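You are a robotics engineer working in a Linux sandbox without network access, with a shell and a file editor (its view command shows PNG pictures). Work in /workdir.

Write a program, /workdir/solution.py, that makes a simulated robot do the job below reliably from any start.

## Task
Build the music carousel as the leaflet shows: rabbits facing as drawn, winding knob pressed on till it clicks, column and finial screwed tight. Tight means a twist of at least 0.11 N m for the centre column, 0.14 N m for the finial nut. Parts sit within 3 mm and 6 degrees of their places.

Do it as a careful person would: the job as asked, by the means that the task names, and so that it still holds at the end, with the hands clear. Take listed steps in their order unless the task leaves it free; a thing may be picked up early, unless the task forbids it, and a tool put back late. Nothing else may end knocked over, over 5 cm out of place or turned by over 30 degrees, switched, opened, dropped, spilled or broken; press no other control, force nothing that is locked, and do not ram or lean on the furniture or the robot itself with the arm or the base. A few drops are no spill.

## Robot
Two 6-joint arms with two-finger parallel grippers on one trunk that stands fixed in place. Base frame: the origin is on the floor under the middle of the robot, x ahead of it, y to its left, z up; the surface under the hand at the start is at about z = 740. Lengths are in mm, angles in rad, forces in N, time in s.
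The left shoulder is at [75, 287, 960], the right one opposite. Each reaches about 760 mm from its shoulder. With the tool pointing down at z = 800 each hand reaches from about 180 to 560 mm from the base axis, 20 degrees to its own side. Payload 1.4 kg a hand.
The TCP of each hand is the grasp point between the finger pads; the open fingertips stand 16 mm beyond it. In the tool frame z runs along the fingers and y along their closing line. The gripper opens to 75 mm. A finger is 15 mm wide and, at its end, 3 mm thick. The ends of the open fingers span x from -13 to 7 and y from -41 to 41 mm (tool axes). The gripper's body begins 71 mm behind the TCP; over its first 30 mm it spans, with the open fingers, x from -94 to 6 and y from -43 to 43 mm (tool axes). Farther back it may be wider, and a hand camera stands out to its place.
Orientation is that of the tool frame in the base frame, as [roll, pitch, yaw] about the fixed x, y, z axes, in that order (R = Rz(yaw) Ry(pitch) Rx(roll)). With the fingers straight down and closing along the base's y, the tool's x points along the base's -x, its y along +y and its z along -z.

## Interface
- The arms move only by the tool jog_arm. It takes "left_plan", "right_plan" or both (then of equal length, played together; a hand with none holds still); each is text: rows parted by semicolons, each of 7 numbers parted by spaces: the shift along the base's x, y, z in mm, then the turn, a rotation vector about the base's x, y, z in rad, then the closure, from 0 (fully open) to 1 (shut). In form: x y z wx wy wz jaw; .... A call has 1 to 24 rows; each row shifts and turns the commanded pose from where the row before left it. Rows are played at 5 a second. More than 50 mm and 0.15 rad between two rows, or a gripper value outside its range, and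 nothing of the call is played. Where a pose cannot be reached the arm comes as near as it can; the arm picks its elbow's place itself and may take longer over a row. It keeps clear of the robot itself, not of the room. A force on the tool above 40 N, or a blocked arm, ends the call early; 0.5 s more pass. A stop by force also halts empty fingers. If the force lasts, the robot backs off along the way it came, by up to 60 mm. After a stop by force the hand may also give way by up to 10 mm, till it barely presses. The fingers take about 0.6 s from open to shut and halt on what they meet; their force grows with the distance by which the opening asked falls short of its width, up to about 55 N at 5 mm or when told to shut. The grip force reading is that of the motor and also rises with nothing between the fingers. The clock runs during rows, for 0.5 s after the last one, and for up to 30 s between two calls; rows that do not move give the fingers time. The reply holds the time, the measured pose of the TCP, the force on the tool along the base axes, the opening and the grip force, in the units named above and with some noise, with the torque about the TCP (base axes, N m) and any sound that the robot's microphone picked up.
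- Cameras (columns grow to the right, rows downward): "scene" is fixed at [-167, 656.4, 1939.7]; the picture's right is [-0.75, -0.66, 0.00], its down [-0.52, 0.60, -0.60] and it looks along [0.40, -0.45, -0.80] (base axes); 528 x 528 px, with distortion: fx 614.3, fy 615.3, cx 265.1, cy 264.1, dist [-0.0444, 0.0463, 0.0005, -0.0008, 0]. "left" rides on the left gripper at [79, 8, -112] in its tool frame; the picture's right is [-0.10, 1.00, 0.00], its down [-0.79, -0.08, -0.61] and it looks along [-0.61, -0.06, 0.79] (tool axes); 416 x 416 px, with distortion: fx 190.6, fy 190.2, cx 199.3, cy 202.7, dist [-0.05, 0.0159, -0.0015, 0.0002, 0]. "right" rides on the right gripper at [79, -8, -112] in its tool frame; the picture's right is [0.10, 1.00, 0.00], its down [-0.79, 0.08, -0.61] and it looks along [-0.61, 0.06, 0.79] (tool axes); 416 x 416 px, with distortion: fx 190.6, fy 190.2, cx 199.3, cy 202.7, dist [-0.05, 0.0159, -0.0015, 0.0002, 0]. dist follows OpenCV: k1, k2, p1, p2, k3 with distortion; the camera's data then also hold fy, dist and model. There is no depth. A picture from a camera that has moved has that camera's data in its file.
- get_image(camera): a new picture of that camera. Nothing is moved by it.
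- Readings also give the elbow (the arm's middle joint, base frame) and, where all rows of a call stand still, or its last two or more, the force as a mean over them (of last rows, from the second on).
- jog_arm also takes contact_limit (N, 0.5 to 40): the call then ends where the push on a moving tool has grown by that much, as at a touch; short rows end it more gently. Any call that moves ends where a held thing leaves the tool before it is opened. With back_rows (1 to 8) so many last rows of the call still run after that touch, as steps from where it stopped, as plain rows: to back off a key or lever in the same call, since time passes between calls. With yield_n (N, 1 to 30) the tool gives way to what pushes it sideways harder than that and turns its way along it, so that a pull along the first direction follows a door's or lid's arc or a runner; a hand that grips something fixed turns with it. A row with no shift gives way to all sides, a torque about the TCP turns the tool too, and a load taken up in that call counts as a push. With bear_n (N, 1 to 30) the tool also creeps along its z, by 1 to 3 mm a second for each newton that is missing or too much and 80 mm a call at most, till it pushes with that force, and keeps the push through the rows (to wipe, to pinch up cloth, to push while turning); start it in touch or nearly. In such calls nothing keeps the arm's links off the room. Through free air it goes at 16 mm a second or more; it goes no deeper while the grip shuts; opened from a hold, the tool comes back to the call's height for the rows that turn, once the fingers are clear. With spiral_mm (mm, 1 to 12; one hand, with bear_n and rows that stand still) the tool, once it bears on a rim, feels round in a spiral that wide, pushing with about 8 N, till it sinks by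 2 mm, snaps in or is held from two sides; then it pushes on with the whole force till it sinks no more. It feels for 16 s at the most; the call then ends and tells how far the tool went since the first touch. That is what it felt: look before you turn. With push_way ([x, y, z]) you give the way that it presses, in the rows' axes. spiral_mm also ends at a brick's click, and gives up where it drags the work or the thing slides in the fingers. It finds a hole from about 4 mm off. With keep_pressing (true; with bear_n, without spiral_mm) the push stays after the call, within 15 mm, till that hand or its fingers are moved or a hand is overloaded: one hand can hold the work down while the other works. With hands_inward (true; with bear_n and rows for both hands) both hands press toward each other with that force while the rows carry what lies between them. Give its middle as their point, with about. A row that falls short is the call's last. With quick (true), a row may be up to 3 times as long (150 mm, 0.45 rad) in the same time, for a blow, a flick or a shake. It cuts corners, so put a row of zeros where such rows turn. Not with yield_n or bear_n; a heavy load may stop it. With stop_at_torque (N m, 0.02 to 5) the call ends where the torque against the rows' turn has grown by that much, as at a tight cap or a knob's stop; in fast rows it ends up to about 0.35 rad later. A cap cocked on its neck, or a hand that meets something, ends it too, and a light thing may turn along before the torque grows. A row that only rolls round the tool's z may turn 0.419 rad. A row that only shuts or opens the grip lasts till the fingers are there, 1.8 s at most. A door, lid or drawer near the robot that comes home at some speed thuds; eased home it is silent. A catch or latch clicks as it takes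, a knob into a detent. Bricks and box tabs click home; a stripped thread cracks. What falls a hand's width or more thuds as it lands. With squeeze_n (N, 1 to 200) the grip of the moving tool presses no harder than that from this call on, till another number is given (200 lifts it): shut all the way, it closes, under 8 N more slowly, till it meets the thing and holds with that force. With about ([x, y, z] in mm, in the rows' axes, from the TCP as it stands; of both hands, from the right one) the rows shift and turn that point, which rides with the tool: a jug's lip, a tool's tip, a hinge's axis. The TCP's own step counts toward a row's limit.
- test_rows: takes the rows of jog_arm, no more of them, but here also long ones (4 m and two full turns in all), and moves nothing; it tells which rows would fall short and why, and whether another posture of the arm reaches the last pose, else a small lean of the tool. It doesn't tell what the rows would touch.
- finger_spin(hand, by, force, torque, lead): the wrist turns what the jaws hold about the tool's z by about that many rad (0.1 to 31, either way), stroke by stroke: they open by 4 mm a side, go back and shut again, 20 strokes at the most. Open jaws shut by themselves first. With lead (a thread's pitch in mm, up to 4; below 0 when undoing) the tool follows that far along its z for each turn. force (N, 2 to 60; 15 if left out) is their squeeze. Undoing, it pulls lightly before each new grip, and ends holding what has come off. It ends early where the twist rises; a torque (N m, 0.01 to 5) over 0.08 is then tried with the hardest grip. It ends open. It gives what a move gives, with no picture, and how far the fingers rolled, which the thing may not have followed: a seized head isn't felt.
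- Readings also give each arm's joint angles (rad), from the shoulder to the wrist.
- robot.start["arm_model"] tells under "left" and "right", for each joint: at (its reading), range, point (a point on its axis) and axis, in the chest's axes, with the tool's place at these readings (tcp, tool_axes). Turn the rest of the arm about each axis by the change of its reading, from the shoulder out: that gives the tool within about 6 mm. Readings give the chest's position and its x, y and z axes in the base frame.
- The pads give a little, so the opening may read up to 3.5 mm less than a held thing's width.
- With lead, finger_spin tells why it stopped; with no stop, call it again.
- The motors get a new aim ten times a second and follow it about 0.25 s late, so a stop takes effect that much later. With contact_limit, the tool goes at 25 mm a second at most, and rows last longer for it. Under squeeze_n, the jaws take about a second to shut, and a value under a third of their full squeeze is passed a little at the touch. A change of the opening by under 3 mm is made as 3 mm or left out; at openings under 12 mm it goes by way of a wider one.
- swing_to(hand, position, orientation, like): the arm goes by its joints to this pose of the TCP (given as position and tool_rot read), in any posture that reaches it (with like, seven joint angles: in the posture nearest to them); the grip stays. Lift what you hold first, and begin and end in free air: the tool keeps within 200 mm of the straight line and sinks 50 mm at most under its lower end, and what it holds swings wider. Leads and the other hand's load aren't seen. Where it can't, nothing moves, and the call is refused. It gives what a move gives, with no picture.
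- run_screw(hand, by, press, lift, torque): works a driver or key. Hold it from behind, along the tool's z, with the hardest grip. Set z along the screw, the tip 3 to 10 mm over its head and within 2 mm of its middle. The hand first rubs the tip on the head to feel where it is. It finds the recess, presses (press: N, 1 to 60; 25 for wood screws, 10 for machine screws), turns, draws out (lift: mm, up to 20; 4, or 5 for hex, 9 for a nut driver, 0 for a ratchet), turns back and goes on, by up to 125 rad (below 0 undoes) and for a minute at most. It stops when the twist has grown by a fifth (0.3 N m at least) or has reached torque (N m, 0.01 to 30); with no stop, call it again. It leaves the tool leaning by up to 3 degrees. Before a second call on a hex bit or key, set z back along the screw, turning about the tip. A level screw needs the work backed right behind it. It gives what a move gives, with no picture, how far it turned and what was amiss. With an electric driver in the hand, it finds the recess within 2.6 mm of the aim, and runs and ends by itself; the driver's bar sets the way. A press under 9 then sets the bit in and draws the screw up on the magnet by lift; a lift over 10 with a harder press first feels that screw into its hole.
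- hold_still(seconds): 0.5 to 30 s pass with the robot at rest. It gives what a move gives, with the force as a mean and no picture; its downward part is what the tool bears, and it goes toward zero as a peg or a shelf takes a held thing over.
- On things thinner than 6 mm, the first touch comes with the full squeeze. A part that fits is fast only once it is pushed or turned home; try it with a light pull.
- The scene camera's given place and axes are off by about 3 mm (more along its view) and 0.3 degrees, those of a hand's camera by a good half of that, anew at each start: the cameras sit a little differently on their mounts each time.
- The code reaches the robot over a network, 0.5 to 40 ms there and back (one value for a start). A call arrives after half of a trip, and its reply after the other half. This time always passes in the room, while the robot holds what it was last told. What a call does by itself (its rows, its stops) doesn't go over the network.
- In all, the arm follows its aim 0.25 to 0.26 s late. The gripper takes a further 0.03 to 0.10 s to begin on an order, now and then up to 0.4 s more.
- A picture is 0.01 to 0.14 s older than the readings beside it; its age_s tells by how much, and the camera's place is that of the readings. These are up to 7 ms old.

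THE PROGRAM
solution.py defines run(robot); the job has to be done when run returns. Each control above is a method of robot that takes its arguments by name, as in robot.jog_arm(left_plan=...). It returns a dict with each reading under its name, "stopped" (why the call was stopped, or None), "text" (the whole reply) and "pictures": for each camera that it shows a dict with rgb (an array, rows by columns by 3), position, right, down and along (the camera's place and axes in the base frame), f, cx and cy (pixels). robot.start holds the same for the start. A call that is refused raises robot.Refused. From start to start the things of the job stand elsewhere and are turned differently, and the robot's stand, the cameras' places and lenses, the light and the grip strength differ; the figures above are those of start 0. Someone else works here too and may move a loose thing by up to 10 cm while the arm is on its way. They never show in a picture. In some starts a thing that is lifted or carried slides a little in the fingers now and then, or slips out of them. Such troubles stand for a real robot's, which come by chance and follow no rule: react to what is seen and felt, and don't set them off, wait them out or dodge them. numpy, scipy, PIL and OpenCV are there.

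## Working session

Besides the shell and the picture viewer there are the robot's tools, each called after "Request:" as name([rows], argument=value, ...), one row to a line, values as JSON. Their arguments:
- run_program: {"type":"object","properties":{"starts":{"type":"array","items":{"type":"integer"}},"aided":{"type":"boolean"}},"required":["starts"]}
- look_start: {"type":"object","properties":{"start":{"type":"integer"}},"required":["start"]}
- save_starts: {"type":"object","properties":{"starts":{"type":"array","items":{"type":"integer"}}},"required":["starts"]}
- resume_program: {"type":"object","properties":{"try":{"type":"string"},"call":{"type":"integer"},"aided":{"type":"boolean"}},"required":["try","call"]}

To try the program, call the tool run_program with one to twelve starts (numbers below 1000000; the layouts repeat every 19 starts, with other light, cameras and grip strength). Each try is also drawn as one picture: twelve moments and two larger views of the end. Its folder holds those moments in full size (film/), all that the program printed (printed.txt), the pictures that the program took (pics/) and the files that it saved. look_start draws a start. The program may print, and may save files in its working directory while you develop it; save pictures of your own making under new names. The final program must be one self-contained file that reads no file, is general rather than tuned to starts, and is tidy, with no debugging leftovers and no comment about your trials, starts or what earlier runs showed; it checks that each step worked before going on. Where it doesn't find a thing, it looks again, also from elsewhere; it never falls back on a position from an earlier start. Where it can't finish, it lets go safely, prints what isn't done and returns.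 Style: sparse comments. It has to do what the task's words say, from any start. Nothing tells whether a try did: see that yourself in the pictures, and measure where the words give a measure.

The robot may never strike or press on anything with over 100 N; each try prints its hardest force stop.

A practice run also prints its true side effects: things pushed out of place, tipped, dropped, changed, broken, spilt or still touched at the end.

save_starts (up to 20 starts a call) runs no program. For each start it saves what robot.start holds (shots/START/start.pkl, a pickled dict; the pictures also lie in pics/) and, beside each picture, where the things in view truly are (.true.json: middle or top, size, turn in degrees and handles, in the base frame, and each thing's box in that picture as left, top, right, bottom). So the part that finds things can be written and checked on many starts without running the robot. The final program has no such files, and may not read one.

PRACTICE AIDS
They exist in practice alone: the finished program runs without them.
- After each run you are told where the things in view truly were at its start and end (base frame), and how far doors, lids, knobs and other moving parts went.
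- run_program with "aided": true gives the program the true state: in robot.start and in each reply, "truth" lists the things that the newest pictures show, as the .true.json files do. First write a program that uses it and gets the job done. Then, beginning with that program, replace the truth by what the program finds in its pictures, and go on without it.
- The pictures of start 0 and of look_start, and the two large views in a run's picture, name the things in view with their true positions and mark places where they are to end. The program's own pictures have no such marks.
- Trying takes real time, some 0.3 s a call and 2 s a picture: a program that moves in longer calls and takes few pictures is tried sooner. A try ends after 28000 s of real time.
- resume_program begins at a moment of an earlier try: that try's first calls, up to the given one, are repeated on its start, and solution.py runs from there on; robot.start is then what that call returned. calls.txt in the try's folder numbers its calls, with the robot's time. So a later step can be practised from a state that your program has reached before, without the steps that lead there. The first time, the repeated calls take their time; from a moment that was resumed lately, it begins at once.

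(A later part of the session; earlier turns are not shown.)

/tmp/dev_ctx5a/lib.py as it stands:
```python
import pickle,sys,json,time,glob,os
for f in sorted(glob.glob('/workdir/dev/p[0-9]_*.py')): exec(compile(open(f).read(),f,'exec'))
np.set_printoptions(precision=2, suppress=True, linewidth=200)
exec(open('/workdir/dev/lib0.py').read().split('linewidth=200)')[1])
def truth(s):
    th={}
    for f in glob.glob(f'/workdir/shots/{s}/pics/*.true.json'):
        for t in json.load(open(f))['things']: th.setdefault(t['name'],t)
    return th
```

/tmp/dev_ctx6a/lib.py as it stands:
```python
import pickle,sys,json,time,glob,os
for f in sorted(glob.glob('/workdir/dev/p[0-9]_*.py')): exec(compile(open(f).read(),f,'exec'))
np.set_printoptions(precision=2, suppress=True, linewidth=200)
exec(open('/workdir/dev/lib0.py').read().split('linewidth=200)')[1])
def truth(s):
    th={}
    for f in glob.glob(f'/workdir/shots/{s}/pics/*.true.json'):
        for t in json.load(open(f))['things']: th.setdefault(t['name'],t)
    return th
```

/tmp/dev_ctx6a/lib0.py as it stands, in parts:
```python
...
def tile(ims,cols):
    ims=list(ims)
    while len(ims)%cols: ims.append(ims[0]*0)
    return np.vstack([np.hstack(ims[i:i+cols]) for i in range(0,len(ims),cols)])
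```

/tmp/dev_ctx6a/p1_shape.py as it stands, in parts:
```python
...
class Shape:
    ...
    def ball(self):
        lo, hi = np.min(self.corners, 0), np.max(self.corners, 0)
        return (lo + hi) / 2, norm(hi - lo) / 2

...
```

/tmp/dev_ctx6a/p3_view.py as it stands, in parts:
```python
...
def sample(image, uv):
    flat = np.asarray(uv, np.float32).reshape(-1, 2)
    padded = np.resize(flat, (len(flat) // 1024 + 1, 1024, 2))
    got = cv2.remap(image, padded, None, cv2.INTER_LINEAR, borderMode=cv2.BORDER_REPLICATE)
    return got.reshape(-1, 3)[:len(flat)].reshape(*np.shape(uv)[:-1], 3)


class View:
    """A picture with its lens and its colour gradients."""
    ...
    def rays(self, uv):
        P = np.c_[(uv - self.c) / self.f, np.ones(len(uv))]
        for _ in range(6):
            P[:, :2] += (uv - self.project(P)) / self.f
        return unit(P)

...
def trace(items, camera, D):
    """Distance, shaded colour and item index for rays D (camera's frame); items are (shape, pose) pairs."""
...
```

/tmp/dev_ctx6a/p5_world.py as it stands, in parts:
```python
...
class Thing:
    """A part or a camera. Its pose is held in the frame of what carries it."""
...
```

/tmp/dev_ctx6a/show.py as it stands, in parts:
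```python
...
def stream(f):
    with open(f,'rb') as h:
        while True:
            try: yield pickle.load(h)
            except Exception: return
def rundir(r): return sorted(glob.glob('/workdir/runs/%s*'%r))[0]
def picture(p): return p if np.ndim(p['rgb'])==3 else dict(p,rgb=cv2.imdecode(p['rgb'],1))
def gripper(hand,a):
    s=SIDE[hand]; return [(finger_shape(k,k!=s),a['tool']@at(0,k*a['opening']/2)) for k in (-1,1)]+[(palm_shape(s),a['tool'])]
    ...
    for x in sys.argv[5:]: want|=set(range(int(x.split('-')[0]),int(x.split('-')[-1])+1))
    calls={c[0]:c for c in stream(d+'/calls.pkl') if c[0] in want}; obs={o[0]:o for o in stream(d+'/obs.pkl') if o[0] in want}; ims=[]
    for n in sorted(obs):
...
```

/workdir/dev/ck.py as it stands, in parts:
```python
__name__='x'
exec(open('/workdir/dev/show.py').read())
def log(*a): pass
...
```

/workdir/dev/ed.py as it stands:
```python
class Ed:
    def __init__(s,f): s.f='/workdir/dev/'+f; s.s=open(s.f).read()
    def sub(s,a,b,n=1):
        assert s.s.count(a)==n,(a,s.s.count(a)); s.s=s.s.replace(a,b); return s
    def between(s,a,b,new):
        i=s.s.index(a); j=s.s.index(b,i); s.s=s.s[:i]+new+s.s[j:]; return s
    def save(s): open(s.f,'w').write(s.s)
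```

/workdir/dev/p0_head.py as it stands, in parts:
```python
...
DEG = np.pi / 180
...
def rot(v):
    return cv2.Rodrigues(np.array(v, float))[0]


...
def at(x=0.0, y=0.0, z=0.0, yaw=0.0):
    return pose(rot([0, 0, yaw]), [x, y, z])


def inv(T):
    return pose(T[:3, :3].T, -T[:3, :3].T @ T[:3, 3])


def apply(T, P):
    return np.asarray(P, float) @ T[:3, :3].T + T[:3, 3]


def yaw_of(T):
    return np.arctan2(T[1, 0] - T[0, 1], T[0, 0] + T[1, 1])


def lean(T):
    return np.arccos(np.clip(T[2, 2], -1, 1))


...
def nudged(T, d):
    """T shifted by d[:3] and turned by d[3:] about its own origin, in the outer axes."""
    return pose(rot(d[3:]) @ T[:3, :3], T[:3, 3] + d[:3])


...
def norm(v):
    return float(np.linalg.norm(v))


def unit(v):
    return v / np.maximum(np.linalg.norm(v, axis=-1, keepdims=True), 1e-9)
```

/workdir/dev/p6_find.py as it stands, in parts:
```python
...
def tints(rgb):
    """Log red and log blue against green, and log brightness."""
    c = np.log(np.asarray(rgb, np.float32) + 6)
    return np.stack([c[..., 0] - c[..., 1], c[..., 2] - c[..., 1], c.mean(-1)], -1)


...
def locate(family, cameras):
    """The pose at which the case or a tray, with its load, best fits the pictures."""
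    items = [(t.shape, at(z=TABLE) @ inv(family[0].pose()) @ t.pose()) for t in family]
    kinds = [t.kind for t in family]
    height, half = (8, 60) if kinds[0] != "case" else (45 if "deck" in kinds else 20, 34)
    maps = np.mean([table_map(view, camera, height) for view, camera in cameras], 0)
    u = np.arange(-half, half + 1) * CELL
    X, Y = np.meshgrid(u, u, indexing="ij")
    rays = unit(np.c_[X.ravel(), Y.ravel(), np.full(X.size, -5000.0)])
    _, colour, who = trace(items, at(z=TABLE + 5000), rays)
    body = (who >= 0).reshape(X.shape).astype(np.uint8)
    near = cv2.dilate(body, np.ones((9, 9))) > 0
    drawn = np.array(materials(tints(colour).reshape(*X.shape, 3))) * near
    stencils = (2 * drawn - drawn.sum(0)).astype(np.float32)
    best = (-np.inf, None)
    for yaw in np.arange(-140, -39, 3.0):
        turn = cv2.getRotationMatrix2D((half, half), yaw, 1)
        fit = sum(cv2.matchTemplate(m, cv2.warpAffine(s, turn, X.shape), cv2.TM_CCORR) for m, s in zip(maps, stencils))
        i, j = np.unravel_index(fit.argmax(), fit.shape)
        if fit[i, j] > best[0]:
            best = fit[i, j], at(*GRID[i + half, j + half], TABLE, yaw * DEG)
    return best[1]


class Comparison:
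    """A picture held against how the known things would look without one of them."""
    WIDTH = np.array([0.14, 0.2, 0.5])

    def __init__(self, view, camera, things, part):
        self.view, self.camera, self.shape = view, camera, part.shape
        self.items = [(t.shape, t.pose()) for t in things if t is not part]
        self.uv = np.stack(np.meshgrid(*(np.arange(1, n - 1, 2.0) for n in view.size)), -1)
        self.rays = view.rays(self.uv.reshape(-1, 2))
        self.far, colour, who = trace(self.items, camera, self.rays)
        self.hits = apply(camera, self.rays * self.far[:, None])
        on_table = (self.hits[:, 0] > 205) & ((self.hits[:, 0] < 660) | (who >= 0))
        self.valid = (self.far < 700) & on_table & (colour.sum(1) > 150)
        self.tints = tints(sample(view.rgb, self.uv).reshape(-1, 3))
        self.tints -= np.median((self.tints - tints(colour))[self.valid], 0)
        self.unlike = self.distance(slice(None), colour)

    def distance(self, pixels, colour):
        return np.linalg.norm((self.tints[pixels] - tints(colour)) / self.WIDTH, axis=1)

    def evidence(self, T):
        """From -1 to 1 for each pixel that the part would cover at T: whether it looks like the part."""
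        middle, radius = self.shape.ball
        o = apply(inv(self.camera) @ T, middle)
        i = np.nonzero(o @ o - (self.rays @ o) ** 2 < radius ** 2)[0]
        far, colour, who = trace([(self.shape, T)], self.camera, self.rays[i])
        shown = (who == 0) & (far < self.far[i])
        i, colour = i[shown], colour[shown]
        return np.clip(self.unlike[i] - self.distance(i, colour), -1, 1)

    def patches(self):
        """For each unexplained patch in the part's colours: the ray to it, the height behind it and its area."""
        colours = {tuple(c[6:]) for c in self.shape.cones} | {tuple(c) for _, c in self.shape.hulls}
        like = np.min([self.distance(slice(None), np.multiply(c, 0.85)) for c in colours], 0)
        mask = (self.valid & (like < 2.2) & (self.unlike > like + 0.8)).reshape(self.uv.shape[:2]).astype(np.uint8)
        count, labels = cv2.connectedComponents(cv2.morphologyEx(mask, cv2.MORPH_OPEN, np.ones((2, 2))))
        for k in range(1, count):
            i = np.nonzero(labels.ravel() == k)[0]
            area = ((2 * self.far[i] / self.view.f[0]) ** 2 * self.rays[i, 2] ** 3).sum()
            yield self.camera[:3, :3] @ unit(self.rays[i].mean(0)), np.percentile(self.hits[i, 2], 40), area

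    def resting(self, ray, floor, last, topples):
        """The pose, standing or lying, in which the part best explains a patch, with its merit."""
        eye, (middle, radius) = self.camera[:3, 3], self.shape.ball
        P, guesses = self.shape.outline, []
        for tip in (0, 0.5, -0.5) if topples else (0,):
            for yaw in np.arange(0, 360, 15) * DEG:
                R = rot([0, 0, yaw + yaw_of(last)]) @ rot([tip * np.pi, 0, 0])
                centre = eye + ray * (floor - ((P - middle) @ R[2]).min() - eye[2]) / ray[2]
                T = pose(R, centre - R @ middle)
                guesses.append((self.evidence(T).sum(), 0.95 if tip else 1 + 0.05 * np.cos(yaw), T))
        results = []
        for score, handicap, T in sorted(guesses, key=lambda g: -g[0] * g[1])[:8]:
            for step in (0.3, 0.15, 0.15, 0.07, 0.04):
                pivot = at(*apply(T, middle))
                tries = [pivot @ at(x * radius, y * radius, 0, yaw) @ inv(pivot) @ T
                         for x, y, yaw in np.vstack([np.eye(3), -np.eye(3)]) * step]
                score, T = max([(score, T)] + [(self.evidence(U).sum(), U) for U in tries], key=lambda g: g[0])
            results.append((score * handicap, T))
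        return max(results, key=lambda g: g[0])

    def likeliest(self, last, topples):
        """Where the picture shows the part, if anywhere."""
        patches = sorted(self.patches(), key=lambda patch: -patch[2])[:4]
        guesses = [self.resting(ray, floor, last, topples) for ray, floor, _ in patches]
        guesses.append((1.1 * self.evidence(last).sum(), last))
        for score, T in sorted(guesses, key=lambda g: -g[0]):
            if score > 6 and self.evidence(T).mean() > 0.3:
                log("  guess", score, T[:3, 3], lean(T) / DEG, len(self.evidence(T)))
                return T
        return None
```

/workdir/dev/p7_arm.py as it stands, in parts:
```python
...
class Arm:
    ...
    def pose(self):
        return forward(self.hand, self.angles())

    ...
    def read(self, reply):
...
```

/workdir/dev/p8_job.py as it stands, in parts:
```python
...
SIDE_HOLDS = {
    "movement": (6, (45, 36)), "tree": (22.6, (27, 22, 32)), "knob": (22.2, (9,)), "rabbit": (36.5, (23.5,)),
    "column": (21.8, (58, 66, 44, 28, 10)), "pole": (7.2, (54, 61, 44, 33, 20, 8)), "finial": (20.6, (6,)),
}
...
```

View /workdir/v/a.png

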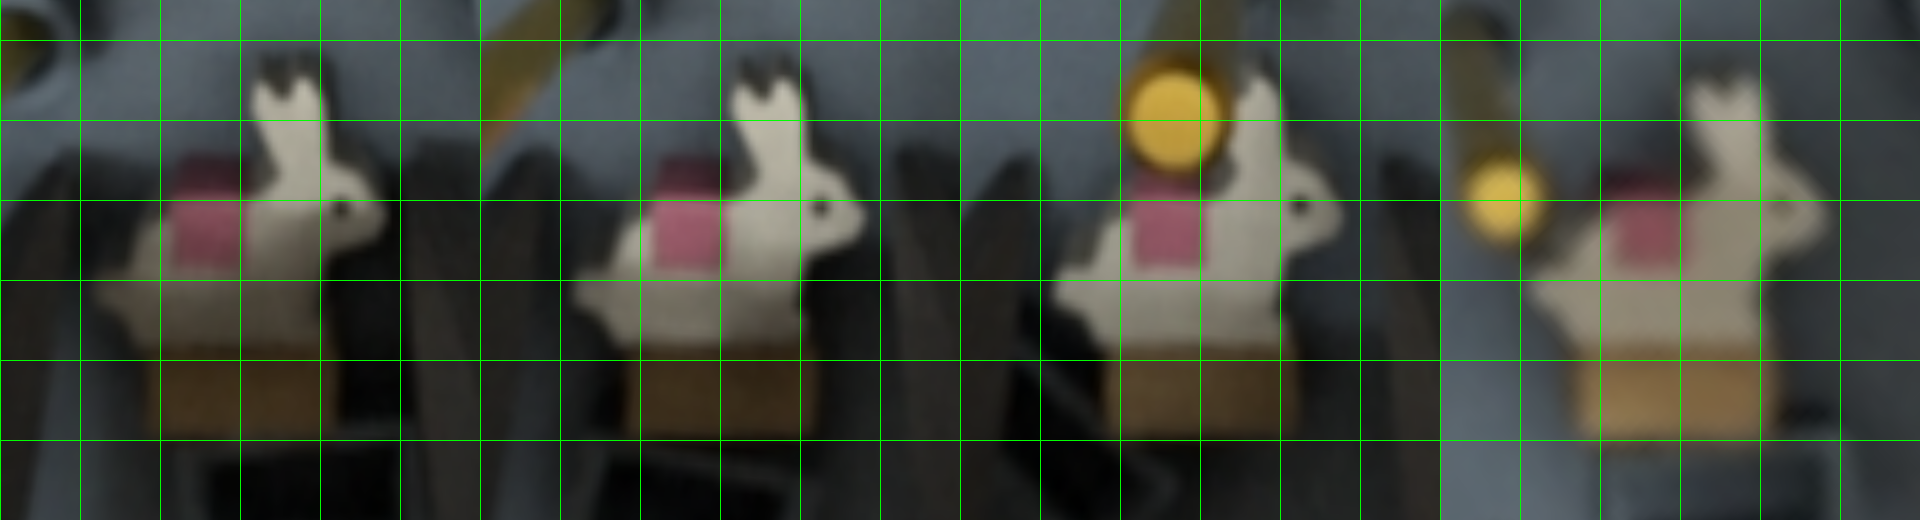

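```bash
cd /workdir && cat > dev/sk.py <<'E'
# sk.py RUN kind n n ... : what the search makes of pictures in which the part is hidden in the model
__name__='x'
exec(open('/workdir/dev/show.py').read())
def log(*a): pass
d=rundir(sys.argv[1]); kind=sys.argv[2]; want=[int(x) for x in sys.argv[3:]]
calls={c[0]:c for c in stream(d+'/calls.pkl') if c[0] in want}; obs={o[0]:o for o in stream(d+'/obs.pkl') if o[0] in want}; ims=[]
for n in want:
    _,hand,before,cam,st,dt=obs[n]; v=View(picture(calls[n][3]['pictures'][hand]))
    things=[Thing(k,None,T) for k,T,_,_ in st['things']]+[Thing('finger',None,T,s) for s,T in gripper(hand,st['arms'][hand])]
    part=[t for t in things if t.kind==kind and t.local[2,3]<100][0]
    t0=time.time(); C=Comparison(v,cam,things,part)
    print(n,'patches',[(round(f),round(a)) for r,f,a in sorted(C.patches(),key=lambda p:-p[2])][:8])
    for score,T in C.guesses([at(400,0,0)],kind in SIDE_HOLDS)[:4]:
        print('    %.0f'%score,apply(T,part.shape.ball[0]).round(),'lean %.0f'%(lean(T)/DEG),'n',len(C.evidence(T)),'mean %.2f'%C.evidence(T).mean())
    print('    %.1fs'%(time.time()-t0))
    a=cv2.resize(v.rgb[...,::-1].astype(np.uint8),None,fx=1.2,fy=1.2); m=cv2.resize(C.mask(),a.shape[1::-1],interpolation=0)
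    a[(cv2.dilate(m,np.ones((3,3)))>m)]=(0,0,255); ims.append(a[::-1,::-1].copy())
cv2.imwrite('/workdir/v/a.png',tile(ims,4))
E
python - <<'E'
exec(open('/workdir/dev/ed.py').read())
e=Ed('p6_find.py')
i=e.s.index('class Comparison')
e.s=e.s[:i]+'''class Comparison:
    """A picture held against how the known things would look without one of them."""
    WIDTH = np.array([0.14, 0.2, 0.5])

    def __init__(self, view, camera, things, part):
        self.view, self.camera, self.shape = view, camera, part.shape
        things = [thing for thing in things if thing is not part]
        self.uv = np.stack(np.meshgrid(*(np.arange(1, n - 1, 1.5) for n in view.size)), -1)
        self.rays = view.rays(self.uv.reshape(-1, 2))
        self.far, self.behind, who = trace([(t.shape, t.pose()) for t in things], camera, self.rays)
        self.hits = apply(camera, self.rays * self.far[:, None])
        on_table = (self.hits[:, 0] > 205) & ((self.hits[:, 0] < 660) | (who >= 0))
        plain = np.array([t.kind not in ("canopy", "finger", "palm") for t in things] + [True])[who]
        self.valid = (self.far < 500) & on_table & plain
        self.tints = tints(sample(view.rgb, self.uv).reshape(-1, 3))
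        if self.valid.any():
            self.tints -= np.median((self.tints - tints(self.behind))[self.valid], 0)
        self.unlike = self.distance(slice(None), self.behind)

    def distance(self, pixels, colour):
        return np.linalg.norm((self.tints[pixels] - tints(colour)) / self.WIDTH, axis=1)

    def evidence(self, T):
        """From -1 to 1 for each pixel that the part would cover at T: whether it looks like the part."""
        middle, radius = self.shape.ball
        o = apply(inv(self.camera) @ T, middle)
        i = np.nonzero(o @ o - (self.rays @ o) ** 2 < radius ** 2)[0]
        far, colour, who = trace([(self.shape, T)], self.camera, self.rays[i])
        shown = (who == 0) & (far < self.far[i])
        i, colour = i[shown], colour[shown]
        like = np.minimum(self.distance(i, colour), self.distance(i, 0.75 * colour + 0.25 * self.behind[i]))
        return np.clip(np.minimum(self.unlike[i], 3) - like, -1, self.valid[i])

    def mask(self):
        """The pixels that have one of the part's colours and that nothing known explains."""
        colours = {tuple(c[6:]) for c in self.shape.cones} | {tuple(c) for _, c in self.shape.hulls}
        like = np.min([self.distance(slice(None), share * 0.85 * np.array(c) + (1 - share) * self.behind)
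                       for c in colours for share in (1, 0.75)], 0)
        behind = self.behind.reshape(*self.uv.shape[:2], 3)
        unlike = np.min([self.distance(slice(None), np.roll(behind, (i, j), (0, 1)).reshape(-1, 3))
                         for i in (-1, 0, 1) for j in (-1, 0, 1)], 0)
        mask = self.valid & (like < 2) & (unlike > like + 0.5)
        return cv2.morphologyEx(mask.reshape(behind.shape[:2]).astype(np.uint8), cv2.MORPH_OPEN, np.ones((2, 2)))

    def patches(self):
        """For each patch of the mask: the ray to it, the height behind it and its area."""
        count, labels = cv2.connectedComponents(cv2.dilate(self.mask(), np.ones((3, 3))))
        for k in range(1, count):
            i = np.nonzero(labels.ravel() == k)[0]
            area = ((1.5 * self.far[i] / self.view.f[0]) ** 2 * self.rays[i, 2] ** 3).sum()
            yield self.camera[:3, :3] @ unit(self.rays[i].mean(0)), np.percentile(self.hits[i, 2], 40), area

    def polished(self, T, pivot, ways, steps):
        """T, nudged about a pivot along the ways for as long as that fits better, with its merit."""
        score = self.evidence(T).sum()
        for step in steps:
            centre = at(*apply(T, pivot))
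            tries = [centre @ nudged(at(), sign * step * way) @ inv(centre) @ T for way in ways for sign in (-1, 1)]
            score, T = max([(score, T)] + [(self.evidence(U).sum(), U) for U in tries], key=lambda g: g[0])
        return score, T

    def resting(self, ray, floor, heading, topples):
        """The pose, standing or lying, in which the part best explains a patch, with its merit."""
        eye, (middle, radius) = self.camera[:3, 3], self.shape.ball
        guesses = []
        for tip in (0, 0.5, -0.5) if topples else (0,):
            for yaw in np.arange(0, 360, 15) * DEG:
                R = rot([0, 0, heading + yaw]) @ rot([tip * np.pi, 0, 0])
                centre = eye + ray * (floor - ((self.shape.outline - middle) @ R[2]).min() - eye[2]) / ray[2]
                T = pose(R, centre - R @ middle)
                guesses.append((self.evidence(T).sum(), 0.95 if tip else 0.95 + 0.05 * np.cos(yaw), T))
        ways, results = np.diag([radius, radius, 0, 0, 0, 1])[[0, 1, 5]], []
        for _, handicap, T in sorted(guesses, key=lambda g: -g[0] * g[1])[:6]:
            score, T = self.polished(T, middle, ways, (0.3, 0.15, 0.15, 0.07, 0.04))
            results.append((score * handicap, T))
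        return max(results, key=lambda g: g[0])

    def guesses(self, places, topples):
        """Where the picture may show the part, with the merits: near one of the places, or on a patch."""
        patches = sorted(self.patches(), key=lambda patch: -patch[2])[:4]
        found = [self.resting(ray, floor, yaw_of(places[0]), topples) for ray, floor, _ in patches]
        ways = np.diag([15, 15, 0, 1, 1, 0])[[0, 1, 3, 4]]
        found += [self.polished(T, np.zeros(3), ways, (0.15, 0.1, 0.05, 0.03)) for T in places]
        return sorted((g for g in found if g[0] > 8 and self.evidence(g[1]).mean() > 0.25), key=lambda g: -g[0])
'''
e.save()
E
python dev/sk.py 027 pole 1078 1080 1082 1084 1255 1660 1662 1664; python dev/sk.py 027 rabbit 701 705 709 713 786 792 934 938 | cut -c1-100
```

```text
1078 patches [(745, 357)]
    0.5s
1080 patches [(745, 356), (751, 52)]
    15 [ 428. -191.  779.] lean 0 n 57 mean 0.27
    0.9s
1082 patches [(745, 175)]
    0.6s
1084 patches [(745, 227), (745, 42)]
    0.9sTraceback (most recent call last):
  File "/workdir/dev/sk.py", line 10, in <module>
    part=[t for t in things if t.kind==kind and t.local[2,3]<100][0]
         ~~~~~~~~~~~~~~~~~~~~~~~~~~~~~~~~~~~~~~~~~~~~~~~~~~~~~~~~^^^
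IndexError: list index out of range
Traceback (most recent call last):
  File "/workdir/dev/sk.py", line 10, in <module>
    part=[t for t in things if t.kind==kind and t.local[2,3]<100][0]
         ~~~~~~~~~~~~~~~~~~~~~~~~~~~~~~~~~~~~~~~~~~~~~~~~~~~~~~~~^^^
IndexError: list index out of range
```

View /workdir/v/a.png

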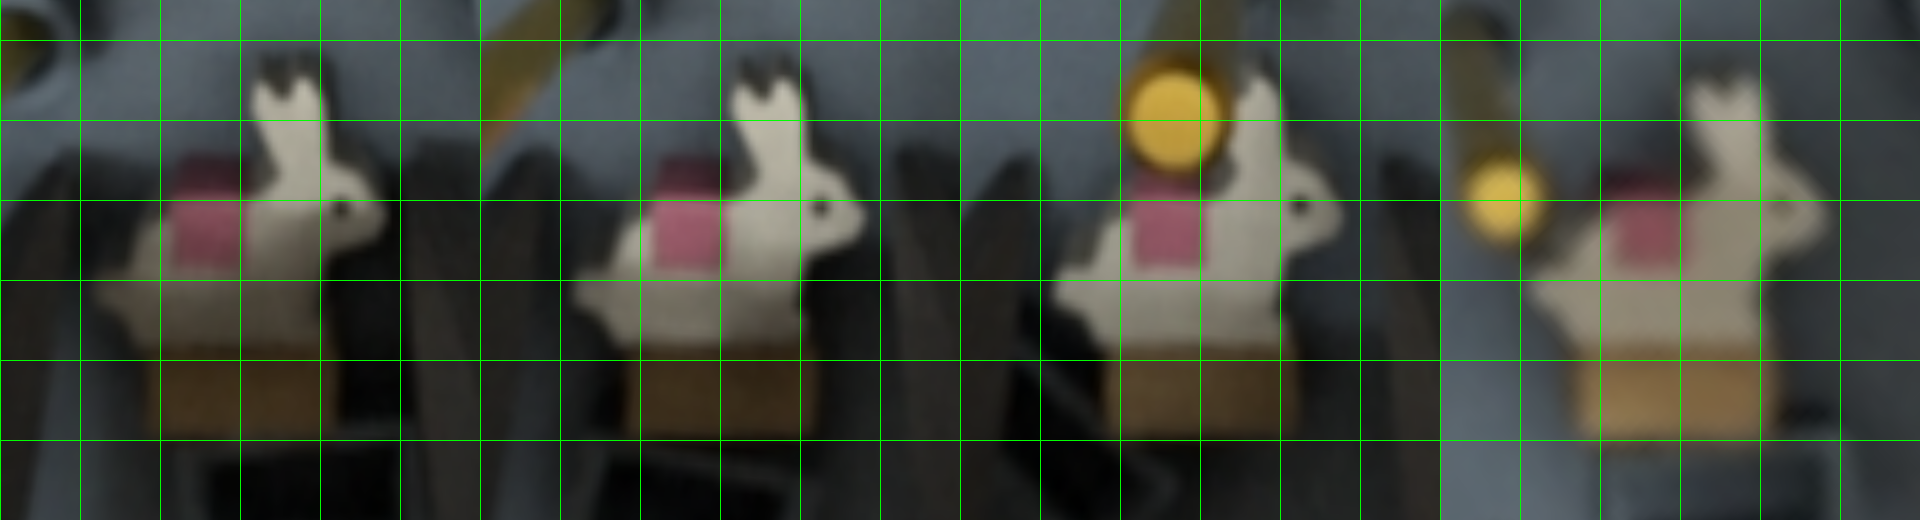

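```bash
cd /workdir && sed -i "s/obs={o\[0\]:o for o in stream(d+'\/obs.pkl') if o\[0\] in want}; ims/obs={o[0]:o for o in list(stream(d+'\/obs.pkl'))[::-1] if o[0] in want}; want=[n for n in want if n in obs and any(k==kind and T[2,3]<100 for k,T,_,_ in obs[n][4]['things'])]; ims/" dev/sk.py && python dev/sk.py 027 rabbit 701 705 709 713 786 792 934 938 | cut -c1-100;  python dev/sk.py 027 pole 1078 1080 1082 1084 1255 1657 1658 1659 1660 1661 1662 1663 1664; python - <<'E'
__name__='x'
exec(open('/workdir/dev/show.py').read())
d='runs/027_start2'; n=1080
c=[c for c in stream(d+'/calls.pkl') if c[0]==n][0]; o=[o for o in stream(d+'/obs.pkl') if o[0]==n][0]
_,hand,before,cam,st,dt=o; v=View(picture(c[3]['pictures'][hand]))
things=[Thing(k,None,T) for k,T,_,_ in st['things']]
p=[t for t in things if t.kind=='pole'][2]
C=Comparison(v,cam,things,p); far,col,who=trace([(p.shape,p.pose())],cam,C.rays); i=np.nonzero((who==0)&(far<C.far))[0]
print(len(i),C.evidence(p.pose()).mean()); print(np.percentile(C.tints[i],[10,50,90],axis=0),tints(col[i]).mean(0),tints(C.behind[i]).mean(0))
E
```

```text
701 patches [(740, 828), (740, 688), (740, 525), (748, 514), (740, 442), (740, 347), (745, 314), (74
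    61 [451. -54. 745.] lean 90 n 182 mean 0.35
    37 [ 373. -176.  762.] lean 0 n 147 mean 0.26
    2.3s
705 patches [(740, 796), (747, 527), (740, 464), (834, 456), (745, 348), (745, 323), (775, 284), (74
    55 [450. -53. 745.] lean 90 n 169 mean 0.34
    2.2s
709 patches [(740, 641), (844, 583), (745, 365), (740, 283), (834, 269), (745, 239), (808, 232), (87
    37 [440. -52. 745.] lean 90 n 58 mean 0.68
    28 [353. -13. 849.] lean 90 n 117 mean 0.25
    2.1s
713 patches [(844, 988), (740, 842), (803, 462), (745, 449), (740, 300), (745, 269), (757, 201), (80
    30 [444. -65. 762.] lean 0 n 74 mean 0.42
    29 [356. -13. 850.] lean 90 n 81 mean 0.37
    1.9s
786 patches [(740, 518), (751, 261), (740, 213), (740, 174), (740, 112), (748, 108), (747, 102), (74
    89 [488. 617. 762.] lean 0 n 232 mean 0.42
    73 [564. 563. 762.] lean 0 n 150 mean 0.49
    2.1s
792 patches [(740, 7733), (740, 1699), (740, 1157), (740, 946), (740, 845), (740, 543), (740, 501), 
    2.2s
934 patches [(740, 3909), (745, 912), (740, 719), (745, 625), (745, 563), (745, 525), (750, 447), (7
    82 [ 480. -319.  768.] lean 0 n 146 mean 0.59
    74 [450. -53. 745.] lean 90 n 212 mean 0.37
    37 [ 558. -585.  762.] lean 0 n 149 mean 0.26
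    1.9s
938 patches [(740, 3293), (745, 923), (740, 821), (745, 583), (745, 574), (745, 555), (750, 463), (7
    77 [ 479. -319.  768.] lean 0 n 154 mean 0.51
    74 [450. -53. 745.] lean 90 n 213 mean 0.37
    1.8s
1078 patches [(745, 357)]
    0.5s
1080 patches [(745, 356), (751, 52)]
    15 [ 428. -191.  779.] lean 0 n 57 mean 0.27
    0.9s
1082 patches [(745, 175)]
    0.7s
1084 patches [(745, 227), (745, 42)]
    0.9s
1255 patches []
    0.4s
1657 patches []
    0.3s
1661 patches []
    0.3s
1663 patches []
    0.3s
87 0.7381591801956611
[[ 0.05 -0.87  3.89]
 [ 0.16 -0.54  4.11]
 [ 0.3  -0.25  4.54]] [ 0.3  -1.21  4.33] [-0.16  0.11  4.52]
```

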